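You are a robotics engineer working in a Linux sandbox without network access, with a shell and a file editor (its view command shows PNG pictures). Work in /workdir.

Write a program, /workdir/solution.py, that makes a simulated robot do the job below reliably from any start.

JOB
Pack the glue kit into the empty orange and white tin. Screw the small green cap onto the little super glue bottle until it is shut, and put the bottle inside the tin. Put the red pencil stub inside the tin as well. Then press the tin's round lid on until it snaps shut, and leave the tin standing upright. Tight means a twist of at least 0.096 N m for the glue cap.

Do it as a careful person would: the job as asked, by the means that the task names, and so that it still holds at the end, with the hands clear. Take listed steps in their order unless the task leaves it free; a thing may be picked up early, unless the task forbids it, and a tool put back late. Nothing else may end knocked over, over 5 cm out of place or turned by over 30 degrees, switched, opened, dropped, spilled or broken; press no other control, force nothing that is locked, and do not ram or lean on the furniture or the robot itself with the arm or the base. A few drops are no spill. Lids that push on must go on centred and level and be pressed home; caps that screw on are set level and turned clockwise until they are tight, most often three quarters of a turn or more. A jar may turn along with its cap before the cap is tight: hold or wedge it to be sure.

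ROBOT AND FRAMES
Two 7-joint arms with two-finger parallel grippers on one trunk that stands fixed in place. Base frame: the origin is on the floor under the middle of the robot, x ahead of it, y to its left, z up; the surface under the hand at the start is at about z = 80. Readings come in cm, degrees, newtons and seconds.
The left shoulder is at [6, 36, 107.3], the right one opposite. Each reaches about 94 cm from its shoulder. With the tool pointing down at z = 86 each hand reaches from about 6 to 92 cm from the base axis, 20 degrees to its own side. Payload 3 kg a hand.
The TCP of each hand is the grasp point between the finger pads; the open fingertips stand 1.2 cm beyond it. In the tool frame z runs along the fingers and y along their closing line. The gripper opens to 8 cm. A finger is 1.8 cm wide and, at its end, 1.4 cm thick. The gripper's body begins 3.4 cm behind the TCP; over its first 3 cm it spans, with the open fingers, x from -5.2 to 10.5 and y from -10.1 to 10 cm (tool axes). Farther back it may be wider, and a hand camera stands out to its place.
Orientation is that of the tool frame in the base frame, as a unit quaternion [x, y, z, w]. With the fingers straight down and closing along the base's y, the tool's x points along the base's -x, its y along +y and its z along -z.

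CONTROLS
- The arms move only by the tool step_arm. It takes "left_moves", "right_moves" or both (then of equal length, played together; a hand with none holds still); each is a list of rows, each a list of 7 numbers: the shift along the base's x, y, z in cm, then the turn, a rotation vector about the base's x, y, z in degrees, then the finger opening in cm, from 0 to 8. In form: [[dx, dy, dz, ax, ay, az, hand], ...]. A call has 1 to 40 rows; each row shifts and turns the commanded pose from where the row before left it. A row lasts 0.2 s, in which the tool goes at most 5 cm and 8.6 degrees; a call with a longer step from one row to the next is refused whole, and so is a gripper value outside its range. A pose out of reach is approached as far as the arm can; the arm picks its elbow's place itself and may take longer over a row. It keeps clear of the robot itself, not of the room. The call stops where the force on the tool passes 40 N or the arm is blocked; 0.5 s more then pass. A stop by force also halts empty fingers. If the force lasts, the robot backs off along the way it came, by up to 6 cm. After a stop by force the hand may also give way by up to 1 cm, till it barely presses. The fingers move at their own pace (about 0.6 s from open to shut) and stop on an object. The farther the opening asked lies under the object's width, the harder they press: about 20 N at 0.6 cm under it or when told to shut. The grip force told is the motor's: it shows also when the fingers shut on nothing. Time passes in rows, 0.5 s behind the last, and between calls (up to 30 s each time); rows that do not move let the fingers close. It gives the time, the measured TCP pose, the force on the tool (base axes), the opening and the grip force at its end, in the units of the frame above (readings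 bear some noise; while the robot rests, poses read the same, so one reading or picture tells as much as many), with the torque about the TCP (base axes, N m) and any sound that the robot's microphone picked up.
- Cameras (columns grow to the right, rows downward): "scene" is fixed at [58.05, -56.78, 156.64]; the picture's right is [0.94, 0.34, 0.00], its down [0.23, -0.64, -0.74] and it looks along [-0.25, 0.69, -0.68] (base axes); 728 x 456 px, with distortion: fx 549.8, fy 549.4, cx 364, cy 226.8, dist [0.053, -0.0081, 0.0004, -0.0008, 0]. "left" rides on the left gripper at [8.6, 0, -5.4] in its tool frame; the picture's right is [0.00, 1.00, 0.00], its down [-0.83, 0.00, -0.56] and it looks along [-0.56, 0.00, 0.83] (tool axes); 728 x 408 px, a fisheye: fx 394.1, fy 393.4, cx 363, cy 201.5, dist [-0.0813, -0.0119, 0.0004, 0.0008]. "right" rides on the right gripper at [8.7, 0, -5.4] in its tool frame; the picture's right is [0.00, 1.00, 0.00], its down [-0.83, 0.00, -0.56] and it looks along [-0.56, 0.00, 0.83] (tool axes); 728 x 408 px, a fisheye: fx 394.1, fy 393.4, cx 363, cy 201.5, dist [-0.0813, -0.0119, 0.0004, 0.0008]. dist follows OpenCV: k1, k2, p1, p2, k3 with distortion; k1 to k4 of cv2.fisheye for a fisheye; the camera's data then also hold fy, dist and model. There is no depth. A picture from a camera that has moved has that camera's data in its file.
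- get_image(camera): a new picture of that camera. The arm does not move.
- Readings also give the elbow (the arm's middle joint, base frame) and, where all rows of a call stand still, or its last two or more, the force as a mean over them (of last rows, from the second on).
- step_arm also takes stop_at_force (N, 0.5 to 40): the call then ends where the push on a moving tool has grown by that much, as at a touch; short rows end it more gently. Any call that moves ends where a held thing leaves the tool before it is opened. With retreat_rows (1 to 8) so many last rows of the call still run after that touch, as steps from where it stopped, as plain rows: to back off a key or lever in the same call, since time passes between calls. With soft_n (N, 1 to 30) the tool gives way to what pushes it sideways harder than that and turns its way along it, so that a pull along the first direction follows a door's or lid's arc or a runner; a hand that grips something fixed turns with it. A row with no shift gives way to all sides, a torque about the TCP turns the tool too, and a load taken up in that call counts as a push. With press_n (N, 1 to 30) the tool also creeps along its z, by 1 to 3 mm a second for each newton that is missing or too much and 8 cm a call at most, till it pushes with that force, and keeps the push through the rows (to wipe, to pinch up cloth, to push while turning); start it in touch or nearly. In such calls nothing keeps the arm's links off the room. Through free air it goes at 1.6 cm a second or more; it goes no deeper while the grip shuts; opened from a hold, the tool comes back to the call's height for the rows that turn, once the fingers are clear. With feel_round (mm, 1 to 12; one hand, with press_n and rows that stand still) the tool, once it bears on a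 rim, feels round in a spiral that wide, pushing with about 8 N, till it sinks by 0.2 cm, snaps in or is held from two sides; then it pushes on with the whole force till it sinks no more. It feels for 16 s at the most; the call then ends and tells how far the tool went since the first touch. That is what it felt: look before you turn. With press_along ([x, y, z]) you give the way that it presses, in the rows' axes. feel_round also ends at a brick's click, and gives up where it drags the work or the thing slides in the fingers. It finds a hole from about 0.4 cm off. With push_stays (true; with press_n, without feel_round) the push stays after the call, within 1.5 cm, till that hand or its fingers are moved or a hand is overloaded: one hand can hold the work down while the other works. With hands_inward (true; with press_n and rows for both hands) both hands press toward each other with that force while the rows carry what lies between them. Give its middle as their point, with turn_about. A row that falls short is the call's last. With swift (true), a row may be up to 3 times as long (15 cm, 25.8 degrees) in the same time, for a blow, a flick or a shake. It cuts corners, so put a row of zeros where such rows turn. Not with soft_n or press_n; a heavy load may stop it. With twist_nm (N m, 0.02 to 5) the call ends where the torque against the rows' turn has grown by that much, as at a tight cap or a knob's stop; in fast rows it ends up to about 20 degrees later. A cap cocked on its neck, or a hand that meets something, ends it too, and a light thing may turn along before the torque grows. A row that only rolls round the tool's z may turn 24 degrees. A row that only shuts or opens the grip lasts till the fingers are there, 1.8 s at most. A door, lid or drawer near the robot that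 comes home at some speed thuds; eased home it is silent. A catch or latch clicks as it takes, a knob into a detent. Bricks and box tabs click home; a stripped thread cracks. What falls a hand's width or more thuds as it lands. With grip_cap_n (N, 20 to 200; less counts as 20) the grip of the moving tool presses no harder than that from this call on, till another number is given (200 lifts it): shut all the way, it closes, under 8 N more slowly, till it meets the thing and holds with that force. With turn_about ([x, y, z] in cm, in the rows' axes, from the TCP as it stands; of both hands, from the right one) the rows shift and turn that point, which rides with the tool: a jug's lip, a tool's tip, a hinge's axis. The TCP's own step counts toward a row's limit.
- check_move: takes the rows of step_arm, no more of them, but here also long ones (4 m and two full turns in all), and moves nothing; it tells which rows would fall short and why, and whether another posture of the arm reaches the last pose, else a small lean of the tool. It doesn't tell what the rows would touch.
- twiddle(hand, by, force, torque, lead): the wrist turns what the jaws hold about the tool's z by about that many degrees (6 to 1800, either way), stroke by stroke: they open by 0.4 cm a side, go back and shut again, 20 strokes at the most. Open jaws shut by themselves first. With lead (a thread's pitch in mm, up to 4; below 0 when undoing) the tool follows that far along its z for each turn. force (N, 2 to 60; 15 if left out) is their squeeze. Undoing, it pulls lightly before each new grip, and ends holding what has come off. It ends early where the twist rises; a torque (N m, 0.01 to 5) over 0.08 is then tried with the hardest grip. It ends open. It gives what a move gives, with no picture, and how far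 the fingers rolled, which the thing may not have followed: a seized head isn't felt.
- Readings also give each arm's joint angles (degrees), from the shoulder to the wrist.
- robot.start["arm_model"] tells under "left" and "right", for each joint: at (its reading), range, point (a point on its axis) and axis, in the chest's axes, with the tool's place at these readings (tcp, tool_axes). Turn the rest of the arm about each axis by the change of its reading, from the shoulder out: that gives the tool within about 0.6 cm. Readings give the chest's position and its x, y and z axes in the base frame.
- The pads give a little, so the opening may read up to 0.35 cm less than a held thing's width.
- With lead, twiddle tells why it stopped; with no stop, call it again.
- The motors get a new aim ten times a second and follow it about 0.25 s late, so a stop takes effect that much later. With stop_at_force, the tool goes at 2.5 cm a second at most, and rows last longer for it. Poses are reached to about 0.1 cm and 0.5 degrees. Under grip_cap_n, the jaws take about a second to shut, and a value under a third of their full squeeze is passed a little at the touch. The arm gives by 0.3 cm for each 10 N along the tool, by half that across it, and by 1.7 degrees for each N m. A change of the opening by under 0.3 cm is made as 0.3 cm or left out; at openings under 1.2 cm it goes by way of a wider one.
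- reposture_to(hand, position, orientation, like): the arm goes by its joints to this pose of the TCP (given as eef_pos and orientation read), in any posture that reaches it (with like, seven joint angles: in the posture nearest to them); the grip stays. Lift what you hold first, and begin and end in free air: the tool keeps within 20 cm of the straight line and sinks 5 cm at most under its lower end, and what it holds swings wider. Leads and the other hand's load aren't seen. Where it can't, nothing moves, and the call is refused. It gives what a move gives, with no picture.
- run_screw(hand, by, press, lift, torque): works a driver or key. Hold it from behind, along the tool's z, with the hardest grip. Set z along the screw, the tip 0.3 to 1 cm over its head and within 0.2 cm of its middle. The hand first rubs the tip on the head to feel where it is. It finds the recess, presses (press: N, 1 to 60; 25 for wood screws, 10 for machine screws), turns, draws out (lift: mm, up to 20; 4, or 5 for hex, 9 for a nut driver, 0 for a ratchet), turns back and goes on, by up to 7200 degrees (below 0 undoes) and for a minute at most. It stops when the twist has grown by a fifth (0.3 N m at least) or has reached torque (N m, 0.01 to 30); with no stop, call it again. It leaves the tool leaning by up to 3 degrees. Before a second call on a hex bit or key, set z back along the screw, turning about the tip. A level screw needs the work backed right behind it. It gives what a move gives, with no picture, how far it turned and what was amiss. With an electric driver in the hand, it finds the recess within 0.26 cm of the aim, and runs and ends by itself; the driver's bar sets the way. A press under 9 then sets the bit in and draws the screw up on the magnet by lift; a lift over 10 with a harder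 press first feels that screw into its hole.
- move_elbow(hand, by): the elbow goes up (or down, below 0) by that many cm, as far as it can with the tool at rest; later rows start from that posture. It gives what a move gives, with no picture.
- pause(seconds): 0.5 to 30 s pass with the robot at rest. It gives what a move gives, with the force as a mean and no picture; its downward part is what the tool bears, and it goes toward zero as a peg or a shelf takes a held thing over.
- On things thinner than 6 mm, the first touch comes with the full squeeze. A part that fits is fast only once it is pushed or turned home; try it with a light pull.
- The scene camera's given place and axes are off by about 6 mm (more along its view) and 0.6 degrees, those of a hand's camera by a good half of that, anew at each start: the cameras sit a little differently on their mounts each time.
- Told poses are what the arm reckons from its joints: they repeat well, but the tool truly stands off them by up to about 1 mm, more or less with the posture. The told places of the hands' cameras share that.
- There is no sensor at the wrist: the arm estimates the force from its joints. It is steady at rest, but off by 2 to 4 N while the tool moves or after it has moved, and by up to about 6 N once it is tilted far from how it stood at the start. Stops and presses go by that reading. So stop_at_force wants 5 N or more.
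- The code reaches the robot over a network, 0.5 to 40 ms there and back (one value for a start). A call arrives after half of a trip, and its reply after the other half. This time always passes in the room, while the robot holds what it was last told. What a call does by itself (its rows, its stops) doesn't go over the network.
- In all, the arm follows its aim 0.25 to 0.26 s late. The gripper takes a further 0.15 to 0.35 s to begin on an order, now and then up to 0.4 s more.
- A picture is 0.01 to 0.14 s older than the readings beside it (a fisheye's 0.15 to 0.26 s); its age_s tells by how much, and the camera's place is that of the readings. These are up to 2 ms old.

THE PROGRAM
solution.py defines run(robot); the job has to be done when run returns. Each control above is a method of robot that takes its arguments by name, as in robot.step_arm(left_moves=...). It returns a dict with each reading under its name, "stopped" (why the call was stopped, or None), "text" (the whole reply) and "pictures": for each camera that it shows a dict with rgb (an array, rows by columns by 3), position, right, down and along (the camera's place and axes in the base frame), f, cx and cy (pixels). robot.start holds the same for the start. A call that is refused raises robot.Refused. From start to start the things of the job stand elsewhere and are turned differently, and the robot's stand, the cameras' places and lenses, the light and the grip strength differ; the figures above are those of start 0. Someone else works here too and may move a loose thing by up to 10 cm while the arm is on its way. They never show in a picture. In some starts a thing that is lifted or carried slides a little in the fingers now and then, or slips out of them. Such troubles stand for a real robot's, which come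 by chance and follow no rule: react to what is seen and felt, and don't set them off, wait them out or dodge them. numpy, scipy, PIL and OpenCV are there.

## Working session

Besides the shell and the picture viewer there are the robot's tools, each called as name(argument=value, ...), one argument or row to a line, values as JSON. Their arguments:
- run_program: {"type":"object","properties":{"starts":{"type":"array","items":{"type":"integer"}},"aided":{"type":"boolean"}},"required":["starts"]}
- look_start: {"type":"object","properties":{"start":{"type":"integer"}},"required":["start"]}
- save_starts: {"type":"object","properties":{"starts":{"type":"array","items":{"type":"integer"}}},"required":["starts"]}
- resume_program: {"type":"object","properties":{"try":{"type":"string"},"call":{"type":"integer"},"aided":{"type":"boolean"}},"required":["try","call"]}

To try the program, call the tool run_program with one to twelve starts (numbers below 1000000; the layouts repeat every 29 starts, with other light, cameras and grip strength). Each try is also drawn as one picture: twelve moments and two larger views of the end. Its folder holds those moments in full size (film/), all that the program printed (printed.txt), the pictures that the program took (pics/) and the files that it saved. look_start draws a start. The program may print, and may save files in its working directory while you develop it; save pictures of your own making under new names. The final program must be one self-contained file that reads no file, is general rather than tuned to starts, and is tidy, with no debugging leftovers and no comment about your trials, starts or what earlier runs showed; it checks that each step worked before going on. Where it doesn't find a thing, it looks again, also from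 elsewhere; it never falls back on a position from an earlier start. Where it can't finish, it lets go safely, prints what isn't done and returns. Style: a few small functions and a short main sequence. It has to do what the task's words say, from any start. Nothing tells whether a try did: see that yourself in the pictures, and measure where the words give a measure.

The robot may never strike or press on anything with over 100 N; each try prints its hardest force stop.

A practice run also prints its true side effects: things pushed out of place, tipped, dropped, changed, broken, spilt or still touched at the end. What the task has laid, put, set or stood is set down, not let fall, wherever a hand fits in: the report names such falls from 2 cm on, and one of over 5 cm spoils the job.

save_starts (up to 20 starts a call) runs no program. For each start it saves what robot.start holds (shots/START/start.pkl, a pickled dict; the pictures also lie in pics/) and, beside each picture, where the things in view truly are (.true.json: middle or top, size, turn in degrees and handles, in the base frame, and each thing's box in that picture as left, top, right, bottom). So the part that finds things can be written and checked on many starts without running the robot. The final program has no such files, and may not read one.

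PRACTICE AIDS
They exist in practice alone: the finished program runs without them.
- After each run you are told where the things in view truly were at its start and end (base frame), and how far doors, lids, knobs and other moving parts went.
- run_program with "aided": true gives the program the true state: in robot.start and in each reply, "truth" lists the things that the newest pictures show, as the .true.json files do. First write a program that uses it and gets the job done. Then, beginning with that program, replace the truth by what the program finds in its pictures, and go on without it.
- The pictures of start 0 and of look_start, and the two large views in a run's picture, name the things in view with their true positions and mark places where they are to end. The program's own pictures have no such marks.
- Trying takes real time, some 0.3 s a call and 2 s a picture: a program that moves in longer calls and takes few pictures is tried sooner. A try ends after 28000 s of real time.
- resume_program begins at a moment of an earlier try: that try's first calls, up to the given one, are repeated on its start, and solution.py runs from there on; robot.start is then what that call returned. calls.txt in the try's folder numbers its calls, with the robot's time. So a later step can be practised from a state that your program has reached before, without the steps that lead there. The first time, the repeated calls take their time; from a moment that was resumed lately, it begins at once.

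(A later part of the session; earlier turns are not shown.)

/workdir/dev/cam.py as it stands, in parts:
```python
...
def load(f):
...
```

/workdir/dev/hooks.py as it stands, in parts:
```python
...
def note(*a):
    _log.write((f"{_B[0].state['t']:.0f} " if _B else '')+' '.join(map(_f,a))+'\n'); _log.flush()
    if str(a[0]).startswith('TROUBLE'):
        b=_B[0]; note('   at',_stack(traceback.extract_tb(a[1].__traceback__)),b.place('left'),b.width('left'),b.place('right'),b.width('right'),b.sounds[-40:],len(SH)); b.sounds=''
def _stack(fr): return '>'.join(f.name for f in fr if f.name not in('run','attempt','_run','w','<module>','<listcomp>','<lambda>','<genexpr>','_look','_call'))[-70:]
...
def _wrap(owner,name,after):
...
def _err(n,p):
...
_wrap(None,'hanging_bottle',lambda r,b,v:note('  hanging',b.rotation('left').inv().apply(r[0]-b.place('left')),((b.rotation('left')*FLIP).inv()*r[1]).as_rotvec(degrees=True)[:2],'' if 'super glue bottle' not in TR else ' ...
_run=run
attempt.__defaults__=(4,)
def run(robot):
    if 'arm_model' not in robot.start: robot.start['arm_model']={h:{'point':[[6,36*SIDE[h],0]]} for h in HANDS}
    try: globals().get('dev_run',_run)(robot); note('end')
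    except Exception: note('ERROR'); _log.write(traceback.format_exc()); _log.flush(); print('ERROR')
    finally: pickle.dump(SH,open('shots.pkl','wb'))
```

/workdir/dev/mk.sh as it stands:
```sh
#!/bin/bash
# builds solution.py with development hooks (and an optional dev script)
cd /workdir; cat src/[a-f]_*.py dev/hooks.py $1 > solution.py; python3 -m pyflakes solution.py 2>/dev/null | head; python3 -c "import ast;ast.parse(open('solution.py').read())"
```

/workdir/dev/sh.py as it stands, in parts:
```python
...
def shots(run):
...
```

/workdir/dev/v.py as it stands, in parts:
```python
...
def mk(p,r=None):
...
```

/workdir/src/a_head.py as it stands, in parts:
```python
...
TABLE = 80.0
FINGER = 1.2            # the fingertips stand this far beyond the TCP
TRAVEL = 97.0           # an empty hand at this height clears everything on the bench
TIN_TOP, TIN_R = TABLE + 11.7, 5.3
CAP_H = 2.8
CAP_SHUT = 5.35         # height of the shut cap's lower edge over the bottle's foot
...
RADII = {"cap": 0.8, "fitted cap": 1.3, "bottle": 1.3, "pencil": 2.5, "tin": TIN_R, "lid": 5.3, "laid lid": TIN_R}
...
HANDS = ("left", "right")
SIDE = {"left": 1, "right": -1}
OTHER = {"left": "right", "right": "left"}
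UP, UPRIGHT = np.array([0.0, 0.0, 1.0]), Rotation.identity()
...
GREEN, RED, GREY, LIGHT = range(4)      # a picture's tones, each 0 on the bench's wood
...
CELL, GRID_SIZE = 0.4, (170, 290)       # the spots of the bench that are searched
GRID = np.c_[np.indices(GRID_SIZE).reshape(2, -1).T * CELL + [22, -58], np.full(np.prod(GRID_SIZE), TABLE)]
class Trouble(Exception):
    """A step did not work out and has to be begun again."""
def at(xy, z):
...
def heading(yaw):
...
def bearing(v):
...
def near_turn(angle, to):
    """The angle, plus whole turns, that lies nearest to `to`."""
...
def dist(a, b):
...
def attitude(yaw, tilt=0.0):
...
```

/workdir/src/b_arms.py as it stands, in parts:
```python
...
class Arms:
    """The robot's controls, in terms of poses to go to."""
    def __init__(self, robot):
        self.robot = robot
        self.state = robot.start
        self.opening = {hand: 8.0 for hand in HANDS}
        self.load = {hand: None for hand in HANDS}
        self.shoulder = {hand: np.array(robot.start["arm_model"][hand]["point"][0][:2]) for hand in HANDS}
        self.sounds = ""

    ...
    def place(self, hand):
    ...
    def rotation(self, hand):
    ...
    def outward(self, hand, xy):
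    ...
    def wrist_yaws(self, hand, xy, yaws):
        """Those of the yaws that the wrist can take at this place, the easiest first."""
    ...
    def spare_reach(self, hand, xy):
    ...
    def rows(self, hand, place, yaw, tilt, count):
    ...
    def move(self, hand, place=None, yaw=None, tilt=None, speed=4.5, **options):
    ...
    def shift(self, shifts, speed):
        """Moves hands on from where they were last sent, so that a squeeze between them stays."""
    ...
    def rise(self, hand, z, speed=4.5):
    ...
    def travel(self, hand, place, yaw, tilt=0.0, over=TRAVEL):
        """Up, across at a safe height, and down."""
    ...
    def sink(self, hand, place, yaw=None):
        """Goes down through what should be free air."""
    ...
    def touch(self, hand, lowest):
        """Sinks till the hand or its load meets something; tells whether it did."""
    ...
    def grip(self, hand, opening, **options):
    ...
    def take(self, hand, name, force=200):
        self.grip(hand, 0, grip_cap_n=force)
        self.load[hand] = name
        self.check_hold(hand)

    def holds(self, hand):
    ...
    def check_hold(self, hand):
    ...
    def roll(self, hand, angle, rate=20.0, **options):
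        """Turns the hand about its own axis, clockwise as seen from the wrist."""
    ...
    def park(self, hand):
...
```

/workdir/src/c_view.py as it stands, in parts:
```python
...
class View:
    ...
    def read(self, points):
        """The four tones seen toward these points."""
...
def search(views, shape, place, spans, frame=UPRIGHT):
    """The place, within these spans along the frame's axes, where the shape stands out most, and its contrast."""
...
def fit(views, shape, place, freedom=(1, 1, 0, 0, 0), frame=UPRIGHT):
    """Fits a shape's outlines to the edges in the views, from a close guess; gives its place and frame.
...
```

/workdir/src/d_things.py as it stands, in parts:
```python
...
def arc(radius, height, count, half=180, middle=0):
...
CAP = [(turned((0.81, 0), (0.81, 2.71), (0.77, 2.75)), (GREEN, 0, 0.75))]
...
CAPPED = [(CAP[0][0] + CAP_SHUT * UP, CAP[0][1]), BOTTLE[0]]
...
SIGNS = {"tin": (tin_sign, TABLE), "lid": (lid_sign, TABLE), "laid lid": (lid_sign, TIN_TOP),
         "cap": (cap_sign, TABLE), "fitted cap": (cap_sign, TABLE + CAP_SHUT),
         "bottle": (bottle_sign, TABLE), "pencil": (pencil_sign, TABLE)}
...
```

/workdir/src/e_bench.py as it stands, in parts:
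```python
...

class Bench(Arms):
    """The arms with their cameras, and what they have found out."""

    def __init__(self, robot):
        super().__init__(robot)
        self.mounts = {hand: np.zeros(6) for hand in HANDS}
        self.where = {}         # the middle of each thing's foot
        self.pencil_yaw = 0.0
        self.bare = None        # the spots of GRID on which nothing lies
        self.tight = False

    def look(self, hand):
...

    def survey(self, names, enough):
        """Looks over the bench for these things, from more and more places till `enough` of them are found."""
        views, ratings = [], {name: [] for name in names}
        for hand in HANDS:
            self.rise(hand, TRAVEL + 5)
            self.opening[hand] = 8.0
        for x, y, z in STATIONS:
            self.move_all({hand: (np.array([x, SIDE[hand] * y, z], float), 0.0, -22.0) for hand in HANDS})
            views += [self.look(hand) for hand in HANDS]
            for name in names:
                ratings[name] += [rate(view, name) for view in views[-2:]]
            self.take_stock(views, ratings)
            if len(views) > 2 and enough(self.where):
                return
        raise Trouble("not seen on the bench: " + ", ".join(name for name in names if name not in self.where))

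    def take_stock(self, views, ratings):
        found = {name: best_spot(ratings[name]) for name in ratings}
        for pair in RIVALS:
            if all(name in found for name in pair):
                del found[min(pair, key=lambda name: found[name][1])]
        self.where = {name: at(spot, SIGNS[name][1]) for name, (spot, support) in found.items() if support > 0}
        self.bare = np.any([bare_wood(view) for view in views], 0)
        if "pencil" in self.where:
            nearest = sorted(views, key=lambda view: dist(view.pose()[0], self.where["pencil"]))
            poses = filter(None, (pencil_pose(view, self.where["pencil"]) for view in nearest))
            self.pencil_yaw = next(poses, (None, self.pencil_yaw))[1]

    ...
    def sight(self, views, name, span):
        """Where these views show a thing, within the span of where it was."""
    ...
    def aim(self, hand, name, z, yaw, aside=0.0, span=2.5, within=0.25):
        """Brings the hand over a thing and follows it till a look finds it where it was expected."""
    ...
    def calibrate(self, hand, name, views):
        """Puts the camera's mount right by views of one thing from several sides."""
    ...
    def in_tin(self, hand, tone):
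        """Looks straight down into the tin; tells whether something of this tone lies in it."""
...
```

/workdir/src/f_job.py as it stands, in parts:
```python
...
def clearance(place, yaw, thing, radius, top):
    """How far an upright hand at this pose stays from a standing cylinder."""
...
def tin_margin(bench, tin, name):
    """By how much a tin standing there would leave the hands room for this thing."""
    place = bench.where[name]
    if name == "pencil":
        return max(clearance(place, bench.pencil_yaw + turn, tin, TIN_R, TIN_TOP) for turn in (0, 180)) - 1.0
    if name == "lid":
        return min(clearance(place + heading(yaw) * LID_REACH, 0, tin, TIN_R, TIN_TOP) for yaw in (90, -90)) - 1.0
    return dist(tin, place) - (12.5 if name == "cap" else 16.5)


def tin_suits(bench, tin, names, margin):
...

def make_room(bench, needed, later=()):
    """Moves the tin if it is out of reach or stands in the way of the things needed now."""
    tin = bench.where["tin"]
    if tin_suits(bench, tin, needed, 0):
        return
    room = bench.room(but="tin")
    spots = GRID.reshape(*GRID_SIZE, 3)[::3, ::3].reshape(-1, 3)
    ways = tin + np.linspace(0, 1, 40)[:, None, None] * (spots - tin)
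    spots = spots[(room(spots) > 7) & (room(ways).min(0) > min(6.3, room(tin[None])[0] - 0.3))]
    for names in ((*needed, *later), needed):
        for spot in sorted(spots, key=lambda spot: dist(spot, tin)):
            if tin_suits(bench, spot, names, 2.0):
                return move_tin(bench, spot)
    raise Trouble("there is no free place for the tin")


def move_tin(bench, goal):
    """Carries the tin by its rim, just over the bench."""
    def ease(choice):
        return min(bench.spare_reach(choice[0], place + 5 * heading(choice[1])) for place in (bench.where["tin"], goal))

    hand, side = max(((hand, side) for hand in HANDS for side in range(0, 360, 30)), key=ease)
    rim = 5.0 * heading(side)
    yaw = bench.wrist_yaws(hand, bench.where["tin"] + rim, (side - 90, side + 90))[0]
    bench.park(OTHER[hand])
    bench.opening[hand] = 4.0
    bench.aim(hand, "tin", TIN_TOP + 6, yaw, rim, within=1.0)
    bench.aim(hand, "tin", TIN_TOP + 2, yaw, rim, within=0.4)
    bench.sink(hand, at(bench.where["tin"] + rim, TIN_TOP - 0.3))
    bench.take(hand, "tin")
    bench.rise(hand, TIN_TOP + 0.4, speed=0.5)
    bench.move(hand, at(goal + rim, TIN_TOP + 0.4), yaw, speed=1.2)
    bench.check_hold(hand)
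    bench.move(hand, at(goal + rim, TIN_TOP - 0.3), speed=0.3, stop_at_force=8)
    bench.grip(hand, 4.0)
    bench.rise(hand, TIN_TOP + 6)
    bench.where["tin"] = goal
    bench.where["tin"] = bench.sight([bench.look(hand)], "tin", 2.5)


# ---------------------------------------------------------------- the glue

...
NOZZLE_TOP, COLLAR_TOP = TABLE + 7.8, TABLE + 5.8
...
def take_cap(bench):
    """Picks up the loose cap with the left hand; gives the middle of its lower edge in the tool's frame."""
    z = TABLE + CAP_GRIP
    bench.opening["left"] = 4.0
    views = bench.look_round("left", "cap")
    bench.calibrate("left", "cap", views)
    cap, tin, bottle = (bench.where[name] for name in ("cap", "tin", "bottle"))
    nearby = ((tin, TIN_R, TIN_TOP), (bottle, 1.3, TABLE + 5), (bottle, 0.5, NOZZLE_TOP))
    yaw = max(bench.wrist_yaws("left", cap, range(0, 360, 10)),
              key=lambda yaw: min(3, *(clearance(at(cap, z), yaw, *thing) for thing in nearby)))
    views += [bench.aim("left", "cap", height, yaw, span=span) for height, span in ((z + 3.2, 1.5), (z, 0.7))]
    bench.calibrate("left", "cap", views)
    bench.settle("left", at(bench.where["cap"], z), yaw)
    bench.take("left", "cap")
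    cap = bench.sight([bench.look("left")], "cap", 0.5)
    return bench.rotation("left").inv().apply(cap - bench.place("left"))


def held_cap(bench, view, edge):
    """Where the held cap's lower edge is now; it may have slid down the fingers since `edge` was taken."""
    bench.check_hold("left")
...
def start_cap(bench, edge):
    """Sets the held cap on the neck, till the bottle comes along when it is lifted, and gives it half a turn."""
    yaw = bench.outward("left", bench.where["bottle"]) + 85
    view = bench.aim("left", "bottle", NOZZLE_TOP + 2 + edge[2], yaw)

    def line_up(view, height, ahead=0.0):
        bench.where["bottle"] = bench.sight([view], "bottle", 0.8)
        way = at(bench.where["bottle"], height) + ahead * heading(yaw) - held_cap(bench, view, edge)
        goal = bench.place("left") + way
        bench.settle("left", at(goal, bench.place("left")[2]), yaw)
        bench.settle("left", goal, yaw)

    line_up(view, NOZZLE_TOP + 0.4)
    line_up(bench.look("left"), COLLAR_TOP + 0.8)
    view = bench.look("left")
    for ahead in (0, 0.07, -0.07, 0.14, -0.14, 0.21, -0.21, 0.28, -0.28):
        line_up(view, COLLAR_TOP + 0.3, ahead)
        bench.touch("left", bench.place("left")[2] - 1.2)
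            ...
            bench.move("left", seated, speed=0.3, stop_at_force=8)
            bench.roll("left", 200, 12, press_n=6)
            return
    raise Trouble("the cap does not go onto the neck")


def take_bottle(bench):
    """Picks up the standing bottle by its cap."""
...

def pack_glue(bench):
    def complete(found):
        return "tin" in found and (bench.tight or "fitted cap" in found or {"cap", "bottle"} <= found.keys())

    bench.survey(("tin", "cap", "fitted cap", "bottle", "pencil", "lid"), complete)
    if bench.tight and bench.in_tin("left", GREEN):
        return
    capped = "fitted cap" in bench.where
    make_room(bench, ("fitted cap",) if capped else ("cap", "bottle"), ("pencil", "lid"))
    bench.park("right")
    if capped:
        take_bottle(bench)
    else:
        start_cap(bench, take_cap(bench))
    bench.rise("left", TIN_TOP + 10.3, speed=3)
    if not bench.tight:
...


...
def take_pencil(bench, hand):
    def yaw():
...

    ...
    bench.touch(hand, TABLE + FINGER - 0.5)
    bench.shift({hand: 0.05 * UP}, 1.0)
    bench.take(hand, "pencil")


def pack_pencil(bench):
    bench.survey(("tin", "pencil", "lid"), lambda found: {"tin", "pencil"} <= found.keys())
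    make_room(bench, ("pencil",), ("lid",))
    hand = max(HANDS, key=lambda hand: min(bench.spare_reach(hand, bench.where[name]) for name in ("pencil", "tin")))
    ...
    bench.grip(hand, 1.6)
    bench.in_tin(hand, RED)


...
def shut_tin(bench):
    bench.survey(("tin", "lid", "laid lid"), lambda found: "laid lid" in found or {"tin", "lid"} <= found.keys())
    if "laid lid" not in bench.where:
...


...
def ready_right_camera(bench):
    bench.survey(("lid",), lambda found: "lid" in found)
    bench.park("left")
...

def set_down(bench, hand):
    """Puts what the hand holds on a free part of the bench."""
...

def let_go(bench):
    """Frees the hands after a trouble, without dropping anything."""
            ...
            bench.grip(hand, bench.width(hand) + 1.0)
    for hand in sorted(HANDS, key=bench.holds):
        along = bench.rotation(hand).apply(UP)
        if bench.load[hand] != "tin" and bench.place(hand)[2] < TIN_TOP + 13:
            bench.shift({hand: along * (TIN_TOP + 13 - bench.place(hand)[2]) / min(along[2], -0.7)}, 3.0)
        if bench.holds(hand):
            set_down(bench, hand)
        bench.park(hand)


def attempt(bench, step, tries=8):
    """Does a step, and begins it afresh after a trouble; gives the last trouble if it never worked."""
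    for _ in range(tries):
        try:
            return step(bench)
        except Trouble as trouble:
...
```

View /tmp/m.png

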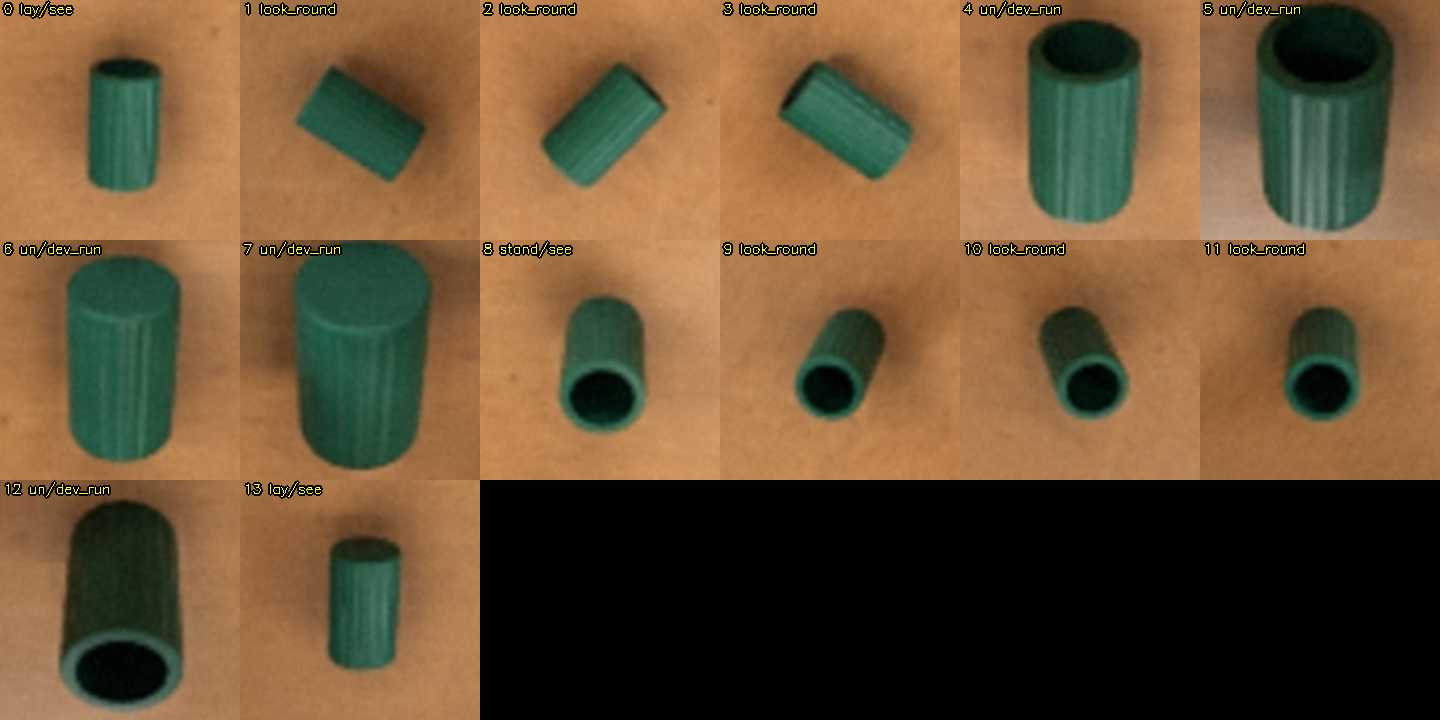

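```bash
cd /workdir && tail -8 runs/029_start0/calls.txt; ls runs/029_start0/film; python3 - <<'E'
h=open('dev/hooks.py').read()
h=h.replace("_log.write(traceback.format_exc());","_log.write(traceback.format_exc()[-600:]+_B[0].state['text']);")
h=h.replace("b.sounds[-40:],len(SH)); b.sounds=''","b.sounds[-40:],len(SH),'call',_n[0]); b.sounds=''\n        if 'reach' in str(a[1]): note('     joints',b.state['left_joint angles'],b.state['right_joint angles'],b.state['text'].split('chest axes')[1][55:].replace('\\n',' | '))")
open('dev/hooks.py','w').write(h)
E
```

```text
132 177.8 s get_image
133 183.2 s step_arm
134 183.9 s step_arm
135 186.8 s step_arm
136 187.9 s step_arm
137 188.6 s step_arm
138 190.9 s step_arm
139 193.6 s step_arm
00_76s.png
01_86s.png
02_100s.png
03_106s.png
04_112s.png
05_126s.png
06_135s.png
07_152s.png
08_161s.png
09_173s.png
10_194s.png
11_194s.png
```

```bash
cd /workdir && python3 - <<'E'
def rep(s,a,b,n=1):
    assert s.count(a)>=1,a
    return s.replace(a,b)
def between(s,a,b): return s[s.index(a):s.index(b)]
# ---- things
s=open('src/d_things.py').read()
s+='''

def lying(yaw):
    """The frame of a thing that lies with its top toward this bearing."""
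    return Rotation.from_euler("ZY", [yaw, 90], degrees=True)


def lying_pose(views, capped, guess):
    """How well a lying cap, alone or on its bottle, fits the views; the cap's middle; the bearing of its top."""
    middle, radius = (CAP_SHUT + CAP_H / 2, 1.3) if capped else (CAP_H / 2, 0.8)
    shape = [(solid - middle * UP, tone) for solid, tone in (CAPPED if capped else CAP)]

    def pose(yaw):
        places, contrasts = zip(*(search([view], shape, at(guess, TABLE + radius), (0, 2, 2), lying(yaw)) for view in views))
        return np.mean(contrasts), np.mean(places, 0), yaw

    return max(map(pose, range(0, 360 if capped else 180, 10)), key=lambda pose: pose[0])


def hollow(view, middle, frame):
    """Whether the cap's end at this place is the open one, which is darker in its middle than at its rim."""
    rim, inside = (np.nanmedian(view.read(middle + frame.apply(arc(radius, 0, 16)))[LIGHT]) for radius in (0.7, 0.3))
    return rim - inside > 0.3
'''
open('src/d_things.py','w').write(s)
# ---- arms
s=open('src/b_arms.py').read()
s=rep(s,'''        self.load = {hand: None for hand in HANDS}
''','''        self.load = {hand: None for hand in HANDS}
        self.handled = set()
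''')
s=rep(s,'''        self.load[hand] = name
''','''        self.load[hand] = name
        self.handled.add(name)
''')
open('src/b_arms.py','w').write(s)
# ---- bench
s=open('src/e_bench.py').read()
s=rep(s,'''class Bench(Arms):''','''class Places(dict):
    """The middle of each thing's foot."""

    def __missing__(self, name):
        raise Trouble(f"the {name} is not seen on the bench")


class Bench(Arms):''')
s=rep(s,"self.where = {}         # the middle of each thing's foot","self.where = Places()")
s=rep(s,"self.tight = False","self.capped = self.tight = self.pencil_stowed = False")
s=rep(s,'''    def survey(self, names, enough):
        """Looks over the bench for these things, from more and more places till `enough` of them are found."""''','''    def survey(self, names, *enough):
        """Looks over the bench for these things, from more and more places till one of the sets `enough` is found."""''')
s=rep(s,'''            if len(views) > 2 and enough(self.where):
                return
        raise Trouble("not seen on the bench: " + ", ".join(name for name in names if name not in self.where))
''','''            if len(views) > 2 and any(wanted <= self.where.keys() for wanted in enough):
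                return
''')
s=rep(s,"self.where = {name: at(spot, SIGNS[name][1]) for name, (spot, support) in found.items() if support > 0}","self.where = Places({name: at(spot, SIGNS[name][1]) for name, (spot, support) in found.items() if support > 0})")
s=rep(s,'''        self.opening[hand] = 8.0
        self.travel(hand, at(self.where["tin"] + 4.75 * heading(0), TRAVEL + 1), 0.0, -30.0)
''','''        yaw = self.outward(hand, self.where["tin"]) - SIDE[hand] * 90
        self.park(OTHER[hand])
        self.rise(hand, TRAVEL)
        self.opening[hand] = 8.0
        self.move(hand, at(self.where["tin"] + 4.75 * heading(yaw), TRAVEL + 1), yaw, -30.0)
''')
open('src/e_bench.py','w').write(s)
# ---- job
s=open('src/f_job.py').read()
s=rep(s,'''    return dist(tin, place) - (12.5 if name == "cap" else 16.5)
''','''    return dist(tin, place) - (12.5 if name == "cap" and "cap" not in bench.handled else 16.5)
''')
s=rep(s,between(s,'def make_room','def move_tin'),'''def clear_spot(bench, name, suits):
    """The nearest spot that suits and to which the thing can be carried just over the bench, or None."""
    start, room = bench.where[name], bench.room(but=name)
    spots = GRID.reshape(*GRID_SIZE, 3)[::3, ::3].reshape(-1, 3)
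    ways = start + np.linspace(0, 1, 40)[:, None, None] * (spots - start)
    spots = spots[(room(spots) > 7) & (room(ways).min(0) > min(RADII[name] + 1, room(start[None])[0] - 0.3))]
    return next(filter(suits, sorted(spots, key=lambda spot: dist(spot, start))), None)


def make_room(bench, needed, later=()):
    """Moves the tin if it is out of reach or in the way of the things needed now or, where that can be helped, later."""
    for names in ((*needed, *later), needed):
        if tin_suits(bench, bench.where["tin"], names, 0):
            return
        goal = clear_spot(bench, "tin", lambda spot: tin_suits(bench, spot, names, 2.0))
        if goal is not None:
            return move_tin(bench, goal)
    raise Trouble("there is no free place for the tin")


def carry_low(bench, hand, name, goal):
    """Takes the thing that is between the fingers and carries it just over the bench."""
    bench.take(hand, name)
    start = bench.place(hand)
    end = start + goal - bench.where[name]
    bench.move(hand, start + 0.7 * UP, speed=0.5)
    bench.move(hand, end + 0.7 * UP, speed=1.2)
    bench.check_hold(hand)
    bench.move(hand, end, speed=0.3, stop_at_force=8)
    bench.grip(hand, 4.5)
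    bench.rise(hand, end[2] + 6)
    bench.where[name] = goal
    bench.where[name] = bench.sight([bench.look(hand)], name, 2.5)


''')
s=rep(s,'''    """Carries the tin by its rim, just over the bench."""
''','')
s=rep(s,between(s,'    bench.take(hand, "tin")\n    bench.rise(hand, TIN_TOP + 0.4','# ---------------------------------------------------------------- the glue'),'''    carry_low(bench, hand, "tin", goal)


def move_bottle(bench):
    """Takes the open bottle away from a cap that has fallen beside it."""
    cap, tin, bottle = (bench.where[name] for name in ("cap", "tin", "bottle"))
    goal = clear_spot(bench, "bottle", lambda spot: min(dist(spot, cap), dist(spot, tin), bench.spare_reach("left", spot) + 14) > 18)
    if goal is None:
        raise Trouble("there is no free place for the bottle")
    yaw = bench.wrist_yaws("left", bottle, (bearing(tin - bottle), bearing(bottle - tin)))[0]
    bench.opening["left"] = 4.5
    bench.aim("left", "bottle", NOZZLE_TOP + 2, yaw)
    bench.sink("left", at(bench.where["bottle"], NOZZLE_TOP - 3.1))
    carry_low(bench, "left", "bottle", goal)


def free_yaw(bench, place, yaws):
    """The yaw at which the left hand keeps best clear of the tin and the open bottle, which is moved if need be."""
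    def gap(yaw, things):
        return min(3, *(clearance(place, yaw, *thing) for thing in things))

    things = [(bench.where["tin"], TIN_R, TIN_TOP)]
    if not bench.capped:
        things += [(bench.where["bottle"], 1.3, TABLE + 5), (bench.where["bottle"], 0.5, NOZZLE_TOP)]
    yaw = max(bench.wrist_yaws("left", place, yaws), key=lambda yaw: gap(yaw, things))
    if not bench.capped and gap(yaw, things[1:]) < 1.0 and "cap" in bench.handled:
        move_bottle(bench)
        return free_yaw(bench, place, yaws)
    return yaw


def open_spot(bench, hand):
    """A spot near the hand with room all round it."""
    spots = np.array([spot for spot in GRID[::7] if bench.spare_reach(hand, spot) > 6 and dist(spot, bench.where["tin"]) > 26])
    return spots[np.argmax(np.minimum(bench.room()(spots), 13) - 0.05 * np.hypot(*(spots - bench.place(hand)).T[:2]))]


def set_down(bench, hand, spot, yaw, tilt=0.0):
    bench.travel(hand, at(spot, TABLE + 10), yaw, tilt, over=TIN_TOP + 10.5 if dist(bench.place(hand), spot) > 5 else TABLE + 10)
    bench.move(hand, at(spot, TABLE + 0.5), speed=0.3, stop_at_force=5)
    bench.grip(hand, 4.0)
    bench.rise(hand, TABLE + 11)


# ---------------------------------------------------------------- a cap or bottle that has fallen over

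def look_at_lying(bench, guess, yaw):
    """The middle of the lying cap and the bearing of its top, by a close look along it."""
    bench.opening["left"] = 4.0
    bench.travel("left", at(guess, TRAVEL - 3), yaw, over=TRAVEL - 3)
    bench.sink("left", at(guess, TABLE + 5))
    view = bench.look("left")
    contrast, middle, top = lying_pose([view], bench.capped, guess)
    if contrast < 0.4:
        raise Trouble("the fallen cap is not where it was")
    if not bench.capped:
        top = min((top, top + 180), key=lambda top: abs(near_turn(top, yaw) - yaw))
        middle = fit([view], CAP, middle - heading(top) * CAP_H / 2, (0, 1, 1, 5, 0), lying(top))[0] + heading(top) * CAP_H / 2
        top += 0 if hollow(view, middle - heading(top) * CAP_H / 2, lying(top)) else 180
    note("lying", contrast, middle, top)
    return middle, top


def stand_up(bench, middle, top):
    """Lays the fallen thing crosswise where there is room, takes it at a slant and swings it upright."""
    yaw = free_yaw(bench, at(middle, TABLE + FINGER), (top, top + 180))
    middle, top = look_at_lying(bench, middle, yaw)
    bench.sink("left", at(middle, TABLE + FINGER + 0.2), yaw + (top - yaw + 90) % 180 - 90)
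    bench.take("left", "cap")
    spot = open_spot(bench, "left")
    across = bench.outward("left", spot) - 90
    set_down(bench, "left", spot, across + (0 if abs(near_turn(top, yaw) - yaw) < 90 else 180))
    middle, top = look_at_lying(bench, spot, across)
    top = near_turn(top, across)
    if abs(top - across) > 50:
        raise Trouble("the fallen cap points the wrong way")
    hold = middle + 0.6 * heading(top) + (0.5 if bench.capped else 0.75) * UP
    bench.move("left", hold - 5 * attitude(top, -47).apply(UP), top, -47.0, speed=2)
    bench.sink("left", hold)
    bench.take("left", "cap")
    set_down(bench, "left", hold, across, 43.0 if bench.capped else 32.0)


def check_standing(bench, views):
    """Stands the cap up if it lies, and has the step begun again."""
    standing = np.mean([search([view], CAP, bench.where["cap"], (3, 3, 0))[1] for view in views])
    contrast, middle, top = lying_pose(views, bench.capped, bench.where["cap"])
    note("standing", standing, "lying", contrast, middle, top)
    if contrast > standing:
        stand_up(bench, middle, top)
        raise Trouble("the cap had fallen over")
    bench.capped = bench.tight = False


''')
s=rep(s,between(s,'''    bench.calibrate("left", "cap", views)
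    cap, tin, bottle''','    views += [bench.aim'),'''    if "cap" in bench.handled:
        check_standing(bench, views)
    bench.calibrate("left", "cap", views)
    yaw = free_yaw(bench, at(bench.where["cap"], z), range(0, 360, 10))
    bench.opening["left"] = 4.0
''')
s=rep(s,'''    bench.take("left", "cap")
    cap = bench.sight([bench.look("left")], "cap", 0.5)
''','''    bench.take("left", "cap")
    if hollow(views[-2], bench.where["cap"] + CAP_H * UP, UPRIGHT):
        spot = open_spot(bench, "left")
        set_down(bench, "left", spot, bench.outward("left", spot) - 90, -45.0)
        raise Trouble("the cap stood on its head")
    cap = bench.sight([bench.look("left")], "cap", 0.5)
''')
s=rep(s,'''            bench.roll("left", 200, 12, press_n=6)
''','''            bench.roll("left", 200, 12, press_n=6)
            bench.capped = True
''')
s=rep(s,between(s,'def pack_glue','    bench.rise("left", TIN_TOP + 10.3'),'''def pack_glue(bench):
    bench.survey(("tin", "cap", "fitted cap", "bottle", "pencil", "lid"), {"tin", "cap", "bottle"}, {"tin", "fitted cap"})
    if bench.tight and bench.in_tin("left", GREEN):
        return
    if "fitted cap" in bench.where:
        bench.where.pop("bottle", None)
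    make_room(bench, ("cap", "fitted cap", "bottle"), ("pencil", "lid"))
    bench.park("right")
    if "fitted cap" in bench.where:
        take_bottle(bench)
    else:
        start_cap(bench, take_cap(bench))
''')
s=rep(s,'''    bench.shift({hand: 0.05 * UP}, 1.0)
    bench.take(hand, "pencil")''','''    bench.shift({hand: 0.15 * UP}, 1.0)
    bench.take(hand, "pencil")''')
s=rep(s,'''    bench.survey(("tin", "pencil", "lid"), lambda found: {"tin", "pencil"} <= found.keys())
''','''    bench.survey(("tin", "pencil", "lid"), {"tin", "pencil"})
    if "pencil" in bench.handled and (bench.in_tin("left", RED) or bench.pencil_stowed and "pencil" not in bench.where):
        return
''')
s=rep(s,'''    bench.in_tin(hand, RED)
''','''    bench.pencil_stowed = True
    if not bench.in_tin(hand, RED):
        raise Trouble("the pencil is not seen in the tin")
''')
s=rep(s,'''lambda found: "laid lid" in found or {"tin", "lid"} <= found.keys())''','''{"tin", "lid"}, {"laid lid"})''')
s=rep(s,'''lambda found: "lid" in found)''','''{"lid"})''')
s=rep(s,between(s,'def set_down(bench, hand):','def let_go'),'')
s=rep(s,between(s,'    for hand in sorted(HANDS, key=bench.holds):','def attempt'),'''    for hand in sorted(HANDS, key=bench.holds):
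        if bench.load[hand] == "tin":
            bench.touch(hand, TIN_TOP - 1.0)
            bench.grip(hand, 4.0)
        along = bench.rotation(hand).apply(UP)
        if bench.place(hand)[2] < TIN_TOP + 10:
            bench.shift({hand: along * (TIN_TOP + 10.5 - bench.place(hand)[2]) / min(along[2], -0.7)}, 3.0)
        if bench.holds(hand):
            spot = open_spot(bench, hand)
            set_down(bench, hand, spot, bench.outward(hand, spot))
        bench.park(hand)


''')
s=rep(s,'def attempt(bench, step, tries=8)','def attempt(bench, step, tries=12)')
open('src/f_job.py','w').write(s)
h=open('dev/hooks.py').read()
h=rep(h,"attempt.__defaults__=(4,)","attempt.__defaults__=(5,)")
h=rep(h,"_run=run\n","_wrap(None,'move_bottle',lambda r,b:note('bottle moved',b.where['bottle'],_err('bottle',b.where['bottle'])))\n_run=run\n")
open('dev/hooks.py','w').write(h)
E
cat > dev/drop.py <<'E'

# practice only: opens the fingers once in mid-carry
import random
_play0=Arms.play; _dropped=set(); _rng=random.Random()
def _play(self,rows,**o):
    for h,part in rows.items():
        kind=self.load[h] and ('capped' if self.capped and self.load[h]=='cap' else self.load[h])
        if kind in DROPS and kind not in _dropped and self.holds(h) and not o and np.hypot(*np.sum(part,0)[:2])>3:
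            _dropped.add(kind); n=_rng.randint(max(1,len(part)//3),len(part))
            _play0(self,{k:[list(r) for r in p[:n]] for k,p in rows.items()}|{h:[list(r[:6])+[3.0 if i>=n-3 else r[6]] for i,r in enumerate(part[:n])]})
            self.grip(h,0); self.load[h]='cap'; raise Trouble('DROPPED '+kind)
    return _play0(self,rows,**o)
Arms.play=_play
DROPS=('cap','capped','pencil')
attempt.__defaults__=(7,)
def dev_run(robot):
    _rng.seed(str(robot.start['right_eef_pos'])+str(robot.start['pictures']['left']['f'])); _run(robot)
E
dev/mk.sh dev/drop.py; cd dev; cat > t19.py <<'E'
from v import *
import time
S=shots('029_start0')
for idx in ((1,2,3),(9,10,11)):
    V=[mk(S[i]) for i in idx]; g=at(S[idx[0]]['truth']['cap']['centre'],80)+[.5,.4,0]; t=time.time()
    print(np.mean([search([v],CAP,g,(3,3,0))[1] for v in V]),lying_pose(V,False,g),lying_pose(V,True,g),time.time()-t)
def hol(view,middle,frame):
    rim, inside = (np.nanmedian(view.read(middle + frame.apply(arc(radius, 0, 16)))[LIGHT]) for radius in (0.7, 0.3)); return rim-inside
for i,yaw in ((4,-90),(5,-90),(6,90),(7,90)):
    v=mk(S[i]); g=np.array(S[i]['truth']['cap']['centre']); c,m,top=lying_pose([v],False,g+[.4,.3,0])
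    top = min((top, top + 180), key=lambda top: abs(near_turn(top, yaw) - yaw))
    f,fr=fit([v], CAP, m - heading(top) * CAP_H / 2, (0, 1, 1, 5, 0), lying(top))
    print(i,c,m-g,top,f+1.4*heading(top)-g,hol(v,f,lying(top)))
v=mk(S[12]); f=fit([v],CAP,at(S[12]['truth']['cap']['centre'],80))[0]; print('head',hol(v,f+2.8*UP,UPRIGHT))
for r in ('024_start0','024_start33','027_start58','027_start62'):
    S=shots(r); P=[p for p in S if p['tag']=='take_cap/aim']
    for p in P[:2]:
        v=mk(p); f=fit([v],CAP,at(p['truth']['cap']['centre'],80))[0]; print(r,round(hol(v,f+2.8*UP,UPRIGHT),2),end='; ')
    V=[mk(p) for p in S if p['tag']=='take_cap/look_round'][:3]; g=at(P[0]['truth']['cap']['centre'],80)
    print(np.mean([search([v],CAP,g,(3,3,0))[1] for v in V]),lying_pose(V,False,g)[0],lying_pose(V,True,g)[0])
E
python3 t19.py
```

```text
0.35450968 (np.float32(0.96551675), array([55.03888889, 28.6       , 80.8       ]), 90) (np.float32(0.47370887), array([54.93333333, 28.60555556, 81.3       ]), 270) 5.915813446044922
0.9186666 (np.float32(0.45834437), array([55.22465676, 29.11327838, 80.8       ]), 10) (np.float32(0.2232187), array([55.0312503 , 29.18635952, 81.3       ]), 190) 5.4937684535980225
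4 0.9144818 [0.         0.03333333 0.        ] 270 [ 0.07412717 -0.05461865  0.        ] 0.5842782
5 0.8468811 [0.         0.03333333 0.        ] 270 [ 0.06791072 -0.05349232  0.        ] 0.8287003
6 0.94831353 [ 0.         -0.01666667  0.        ] 90 [-0.03366031  0.01048348  0.        ] 0.028635502
7 0.94248325 [ 0.         -0.01666667  0.        ] 90 [-0.04002316  0.00765843  0.        ] 0.01588124
head 2.1030188
024_start0 0.07; 024_start0 0.09; 0.8487156 0.4590895 0.22505157
024_start33 0.08; 024_start33 0.1; 0.89724404 0.45427832 0.23946084
027_start58 0.04; 027_start58 0.23; 0.932494 0.46230826 0.22681801
027_start62 0.1; 027_start62 0.17; 0.89478946 0.4469851 0.22943592
```

```bash
cd /workdir && sed -i 's/return rim - inside > 0.3/return rim - inside > 0.4/' src/d_things.py && python3 - <<'E'
s=open('src/f_job.py').read()
s=s.replace('''    if "fitted cap" in bench.where:
        bench.where.pop("bottle", None)''','''    if bench.capped:
        bench.where.pop("bottle", None)''')
open('src/f_job.py','w').write(s)
E
dev/mk.sh dev/drop.py
```

```text
(no output)
```

run_program(
  starts=[59,60],
  aided=true,
)

```text
start 59: the program ran to its end; ended at 634 s after 462 calls; force stops 0; side effects: none; picture: runs/030_start59/film.png
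truly, at the start (base frame, cm): super glue bottle middle [40.5, 17.0, 83.9], turned 144.0 degrees; wood varnish tin middle [56.8, 13.0, 85.8], turned 94.0 degrees; pencil stub middle [32.0, -6.7, 80.4], turned 90.0 degrees; glue cap middle [52.0, 25.0, 81.4], turned -90.0 degrees; sanding block middle [62.5, -12.0, 81.5], turned -82.0 degrees; lid middle [48.0, -23.0, 80.2], turned -90.0 degrees; pine spacer block middle [76.5, 40.0, 80.9], turned -10.0 degrees; torn glue card middle [65.6, -29.7, 80.0], turned -15.0 degrees; bar clamp screw handle middle [76.4, -2.9, 81.3], turned to 0.0 degrees (shut -432.0, open 4032.0); clamping batten middle [84.5, 40.0, 80.9], turned -84.0 degrees; bar clamp pad middle [80.6, -13.6, 81.3], slid to 0.0 (shut -0.3, open 2.8)
truly, at the end (base frame, cm): super glue bottle middle [40.5, 17.0, 83.9], turned 144.0 degrees; wood varnish tin middle [58.1, 9.1, 85.8], turned 94.0 degrees; pencil stub middle [32.0, -6.7, 80.4], turned 90.0 degrees; glue cap middle [59.2, 37.6, 81.4], turned -147.0 degrees; maple test piece middle [64.0, -58.5, 80.9], turned -86.0 degrees; lid middle [48.0, -23.0, 80.2], turned -90.0 degrees
truly, parts that move: bar clamp screw handle turns from -432 (shut) to 4032 (open) degrees: 0 at the start, 0 to 0 on the way, 0 at the end; bar clamp pad slides from -3 (shut) to 28 (open) mm: 0 at the start, 0 to 0 on the way, 0 at the end; bar clamp clutch lever turns from 0 (shut) to 14 (open) degrees: -0 at the start, -0 to -0 on the way, -0 at the end; bar clamp jaw slides from 30 (shut) to 325 (open) mm: 122.5 at the start, 122.5 to 122.5 on the way, 122.5 at the end; caliper slider slides from 0 (shut) to 150 (open) mm: 0 at the start, 0 to 0 on the way, 0 at the end; caliper power button slides from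 0 (shut) to 1 (open) mm: -0 at the start, -0 to -0 on the way, -0 at the end; caliper zero button slides from 0 (shut) to 1 (open) mm: -0 at the start, -0 to -0 on the way, -0 at the end
Stopped because the cap is not where it was. Not done: the glue is not capped and in the tin; the pencil is not in the tin; the tin is not shut

start 60: the program ran to its end; ended at 488 s after 310 calls; force stops 0; side effects: super glue/cap was dropped, not set down; picture: runs/030_start60/film.png
truly, at the start (base frame, cm): super glue bottle middle [69.6, 33.4, 83.9], turned -116.0 degrees; wood varnish tin middle [54.0, 8.1, 85.8], turned 0.0 degrees; pencil stub middle [43.4, -1.0, 80.4], turned 167.0 degrees; sanding block middle [67.5, -17.0, 81.5], turned -82.0 degrees; lid middle [53.0, -28.0, 80.2], turned -90.0 degrees; bar clamp screw handle middle [81.4, -7.9, 81.3], turned to 0.0 degrees (shut -432.0, open 4032.0); glue cap middle [57.0, 20.0, 81.4], turned -90.0 degrees; bar clamp pad middle [85.6, -18.6, 81.3], slid to 0.0 (shut -0.3, open 2.8); torn glue card middle [70.6, -34.7, 80.0], turned -15.0 degrees; bar clamp clutch lever middle [88.1, -12.9, 81.3], turned to -0.0 degrees (shut 0.0, open 14.0); bar clamp jaw middle [89.6, -14.1, 81.3], slid to 12.25 (shut 3.0, open 32.5); card shim middle [83.5, -32.5, 80.0], turned -78.0 degrees; bar clamp middle [86.9, -10.8, 81.3], turned -69.0 degrees
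truly, at the end (base frame, cm): super glue bottle middle [49.7, 33.5, 81.3], turned 172.0 degrees; wood varnish tin middle [60.5, 2.1, 85.8], turned 4.0 degrees; pencil stub middle [43.4, -1.0, 80.4], turned 167.0 degrees; glue cap middle [49.3, 30.6, 81.3], turned 172.0 degrees; lid middle [53.0, -28.0, 80.2], turned -90.0 degrees
truly, parts that move: bar clamp screw handle turns from -432 (shut) to 4032 (open) degrees: 0 at the start, 0 to 0 on the way, 0 at the end; bar clamp pad slides from -3 (shut) to 28 (open) mm: 0 at the start, 0 to 0 on the way, 0 at the end; bar clamp clutch lever turns from 0 (shut) to 14 (open) degrees: -0 at the start, -0 to -0 on the way, -0 at the end; bar clamp jaw slides from 30 (shut) to 325 (open) mm: 122.5 at the start, 122.5 to 122.5 on the way, 122.5 at the end; caliper slider slides from 0 (shut) to 150 (open) mm: 0 at the start, 0 to 0 on the way, 0 at the end; caliper power button slides from 0 (shut) to 1 (open) mm: -0 at the start, -0 to -0 on the way, -0 at the end; caliper zero button slides from 0 (shut) to 1 (open) mm: -0 at the start, -0 to -0 on the way, -0 at the end
Stopped because the fallen cap is not where it was. Not done: the glue is not capped and in the tin; the pencil is not in the tin; the tin is not shut
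```

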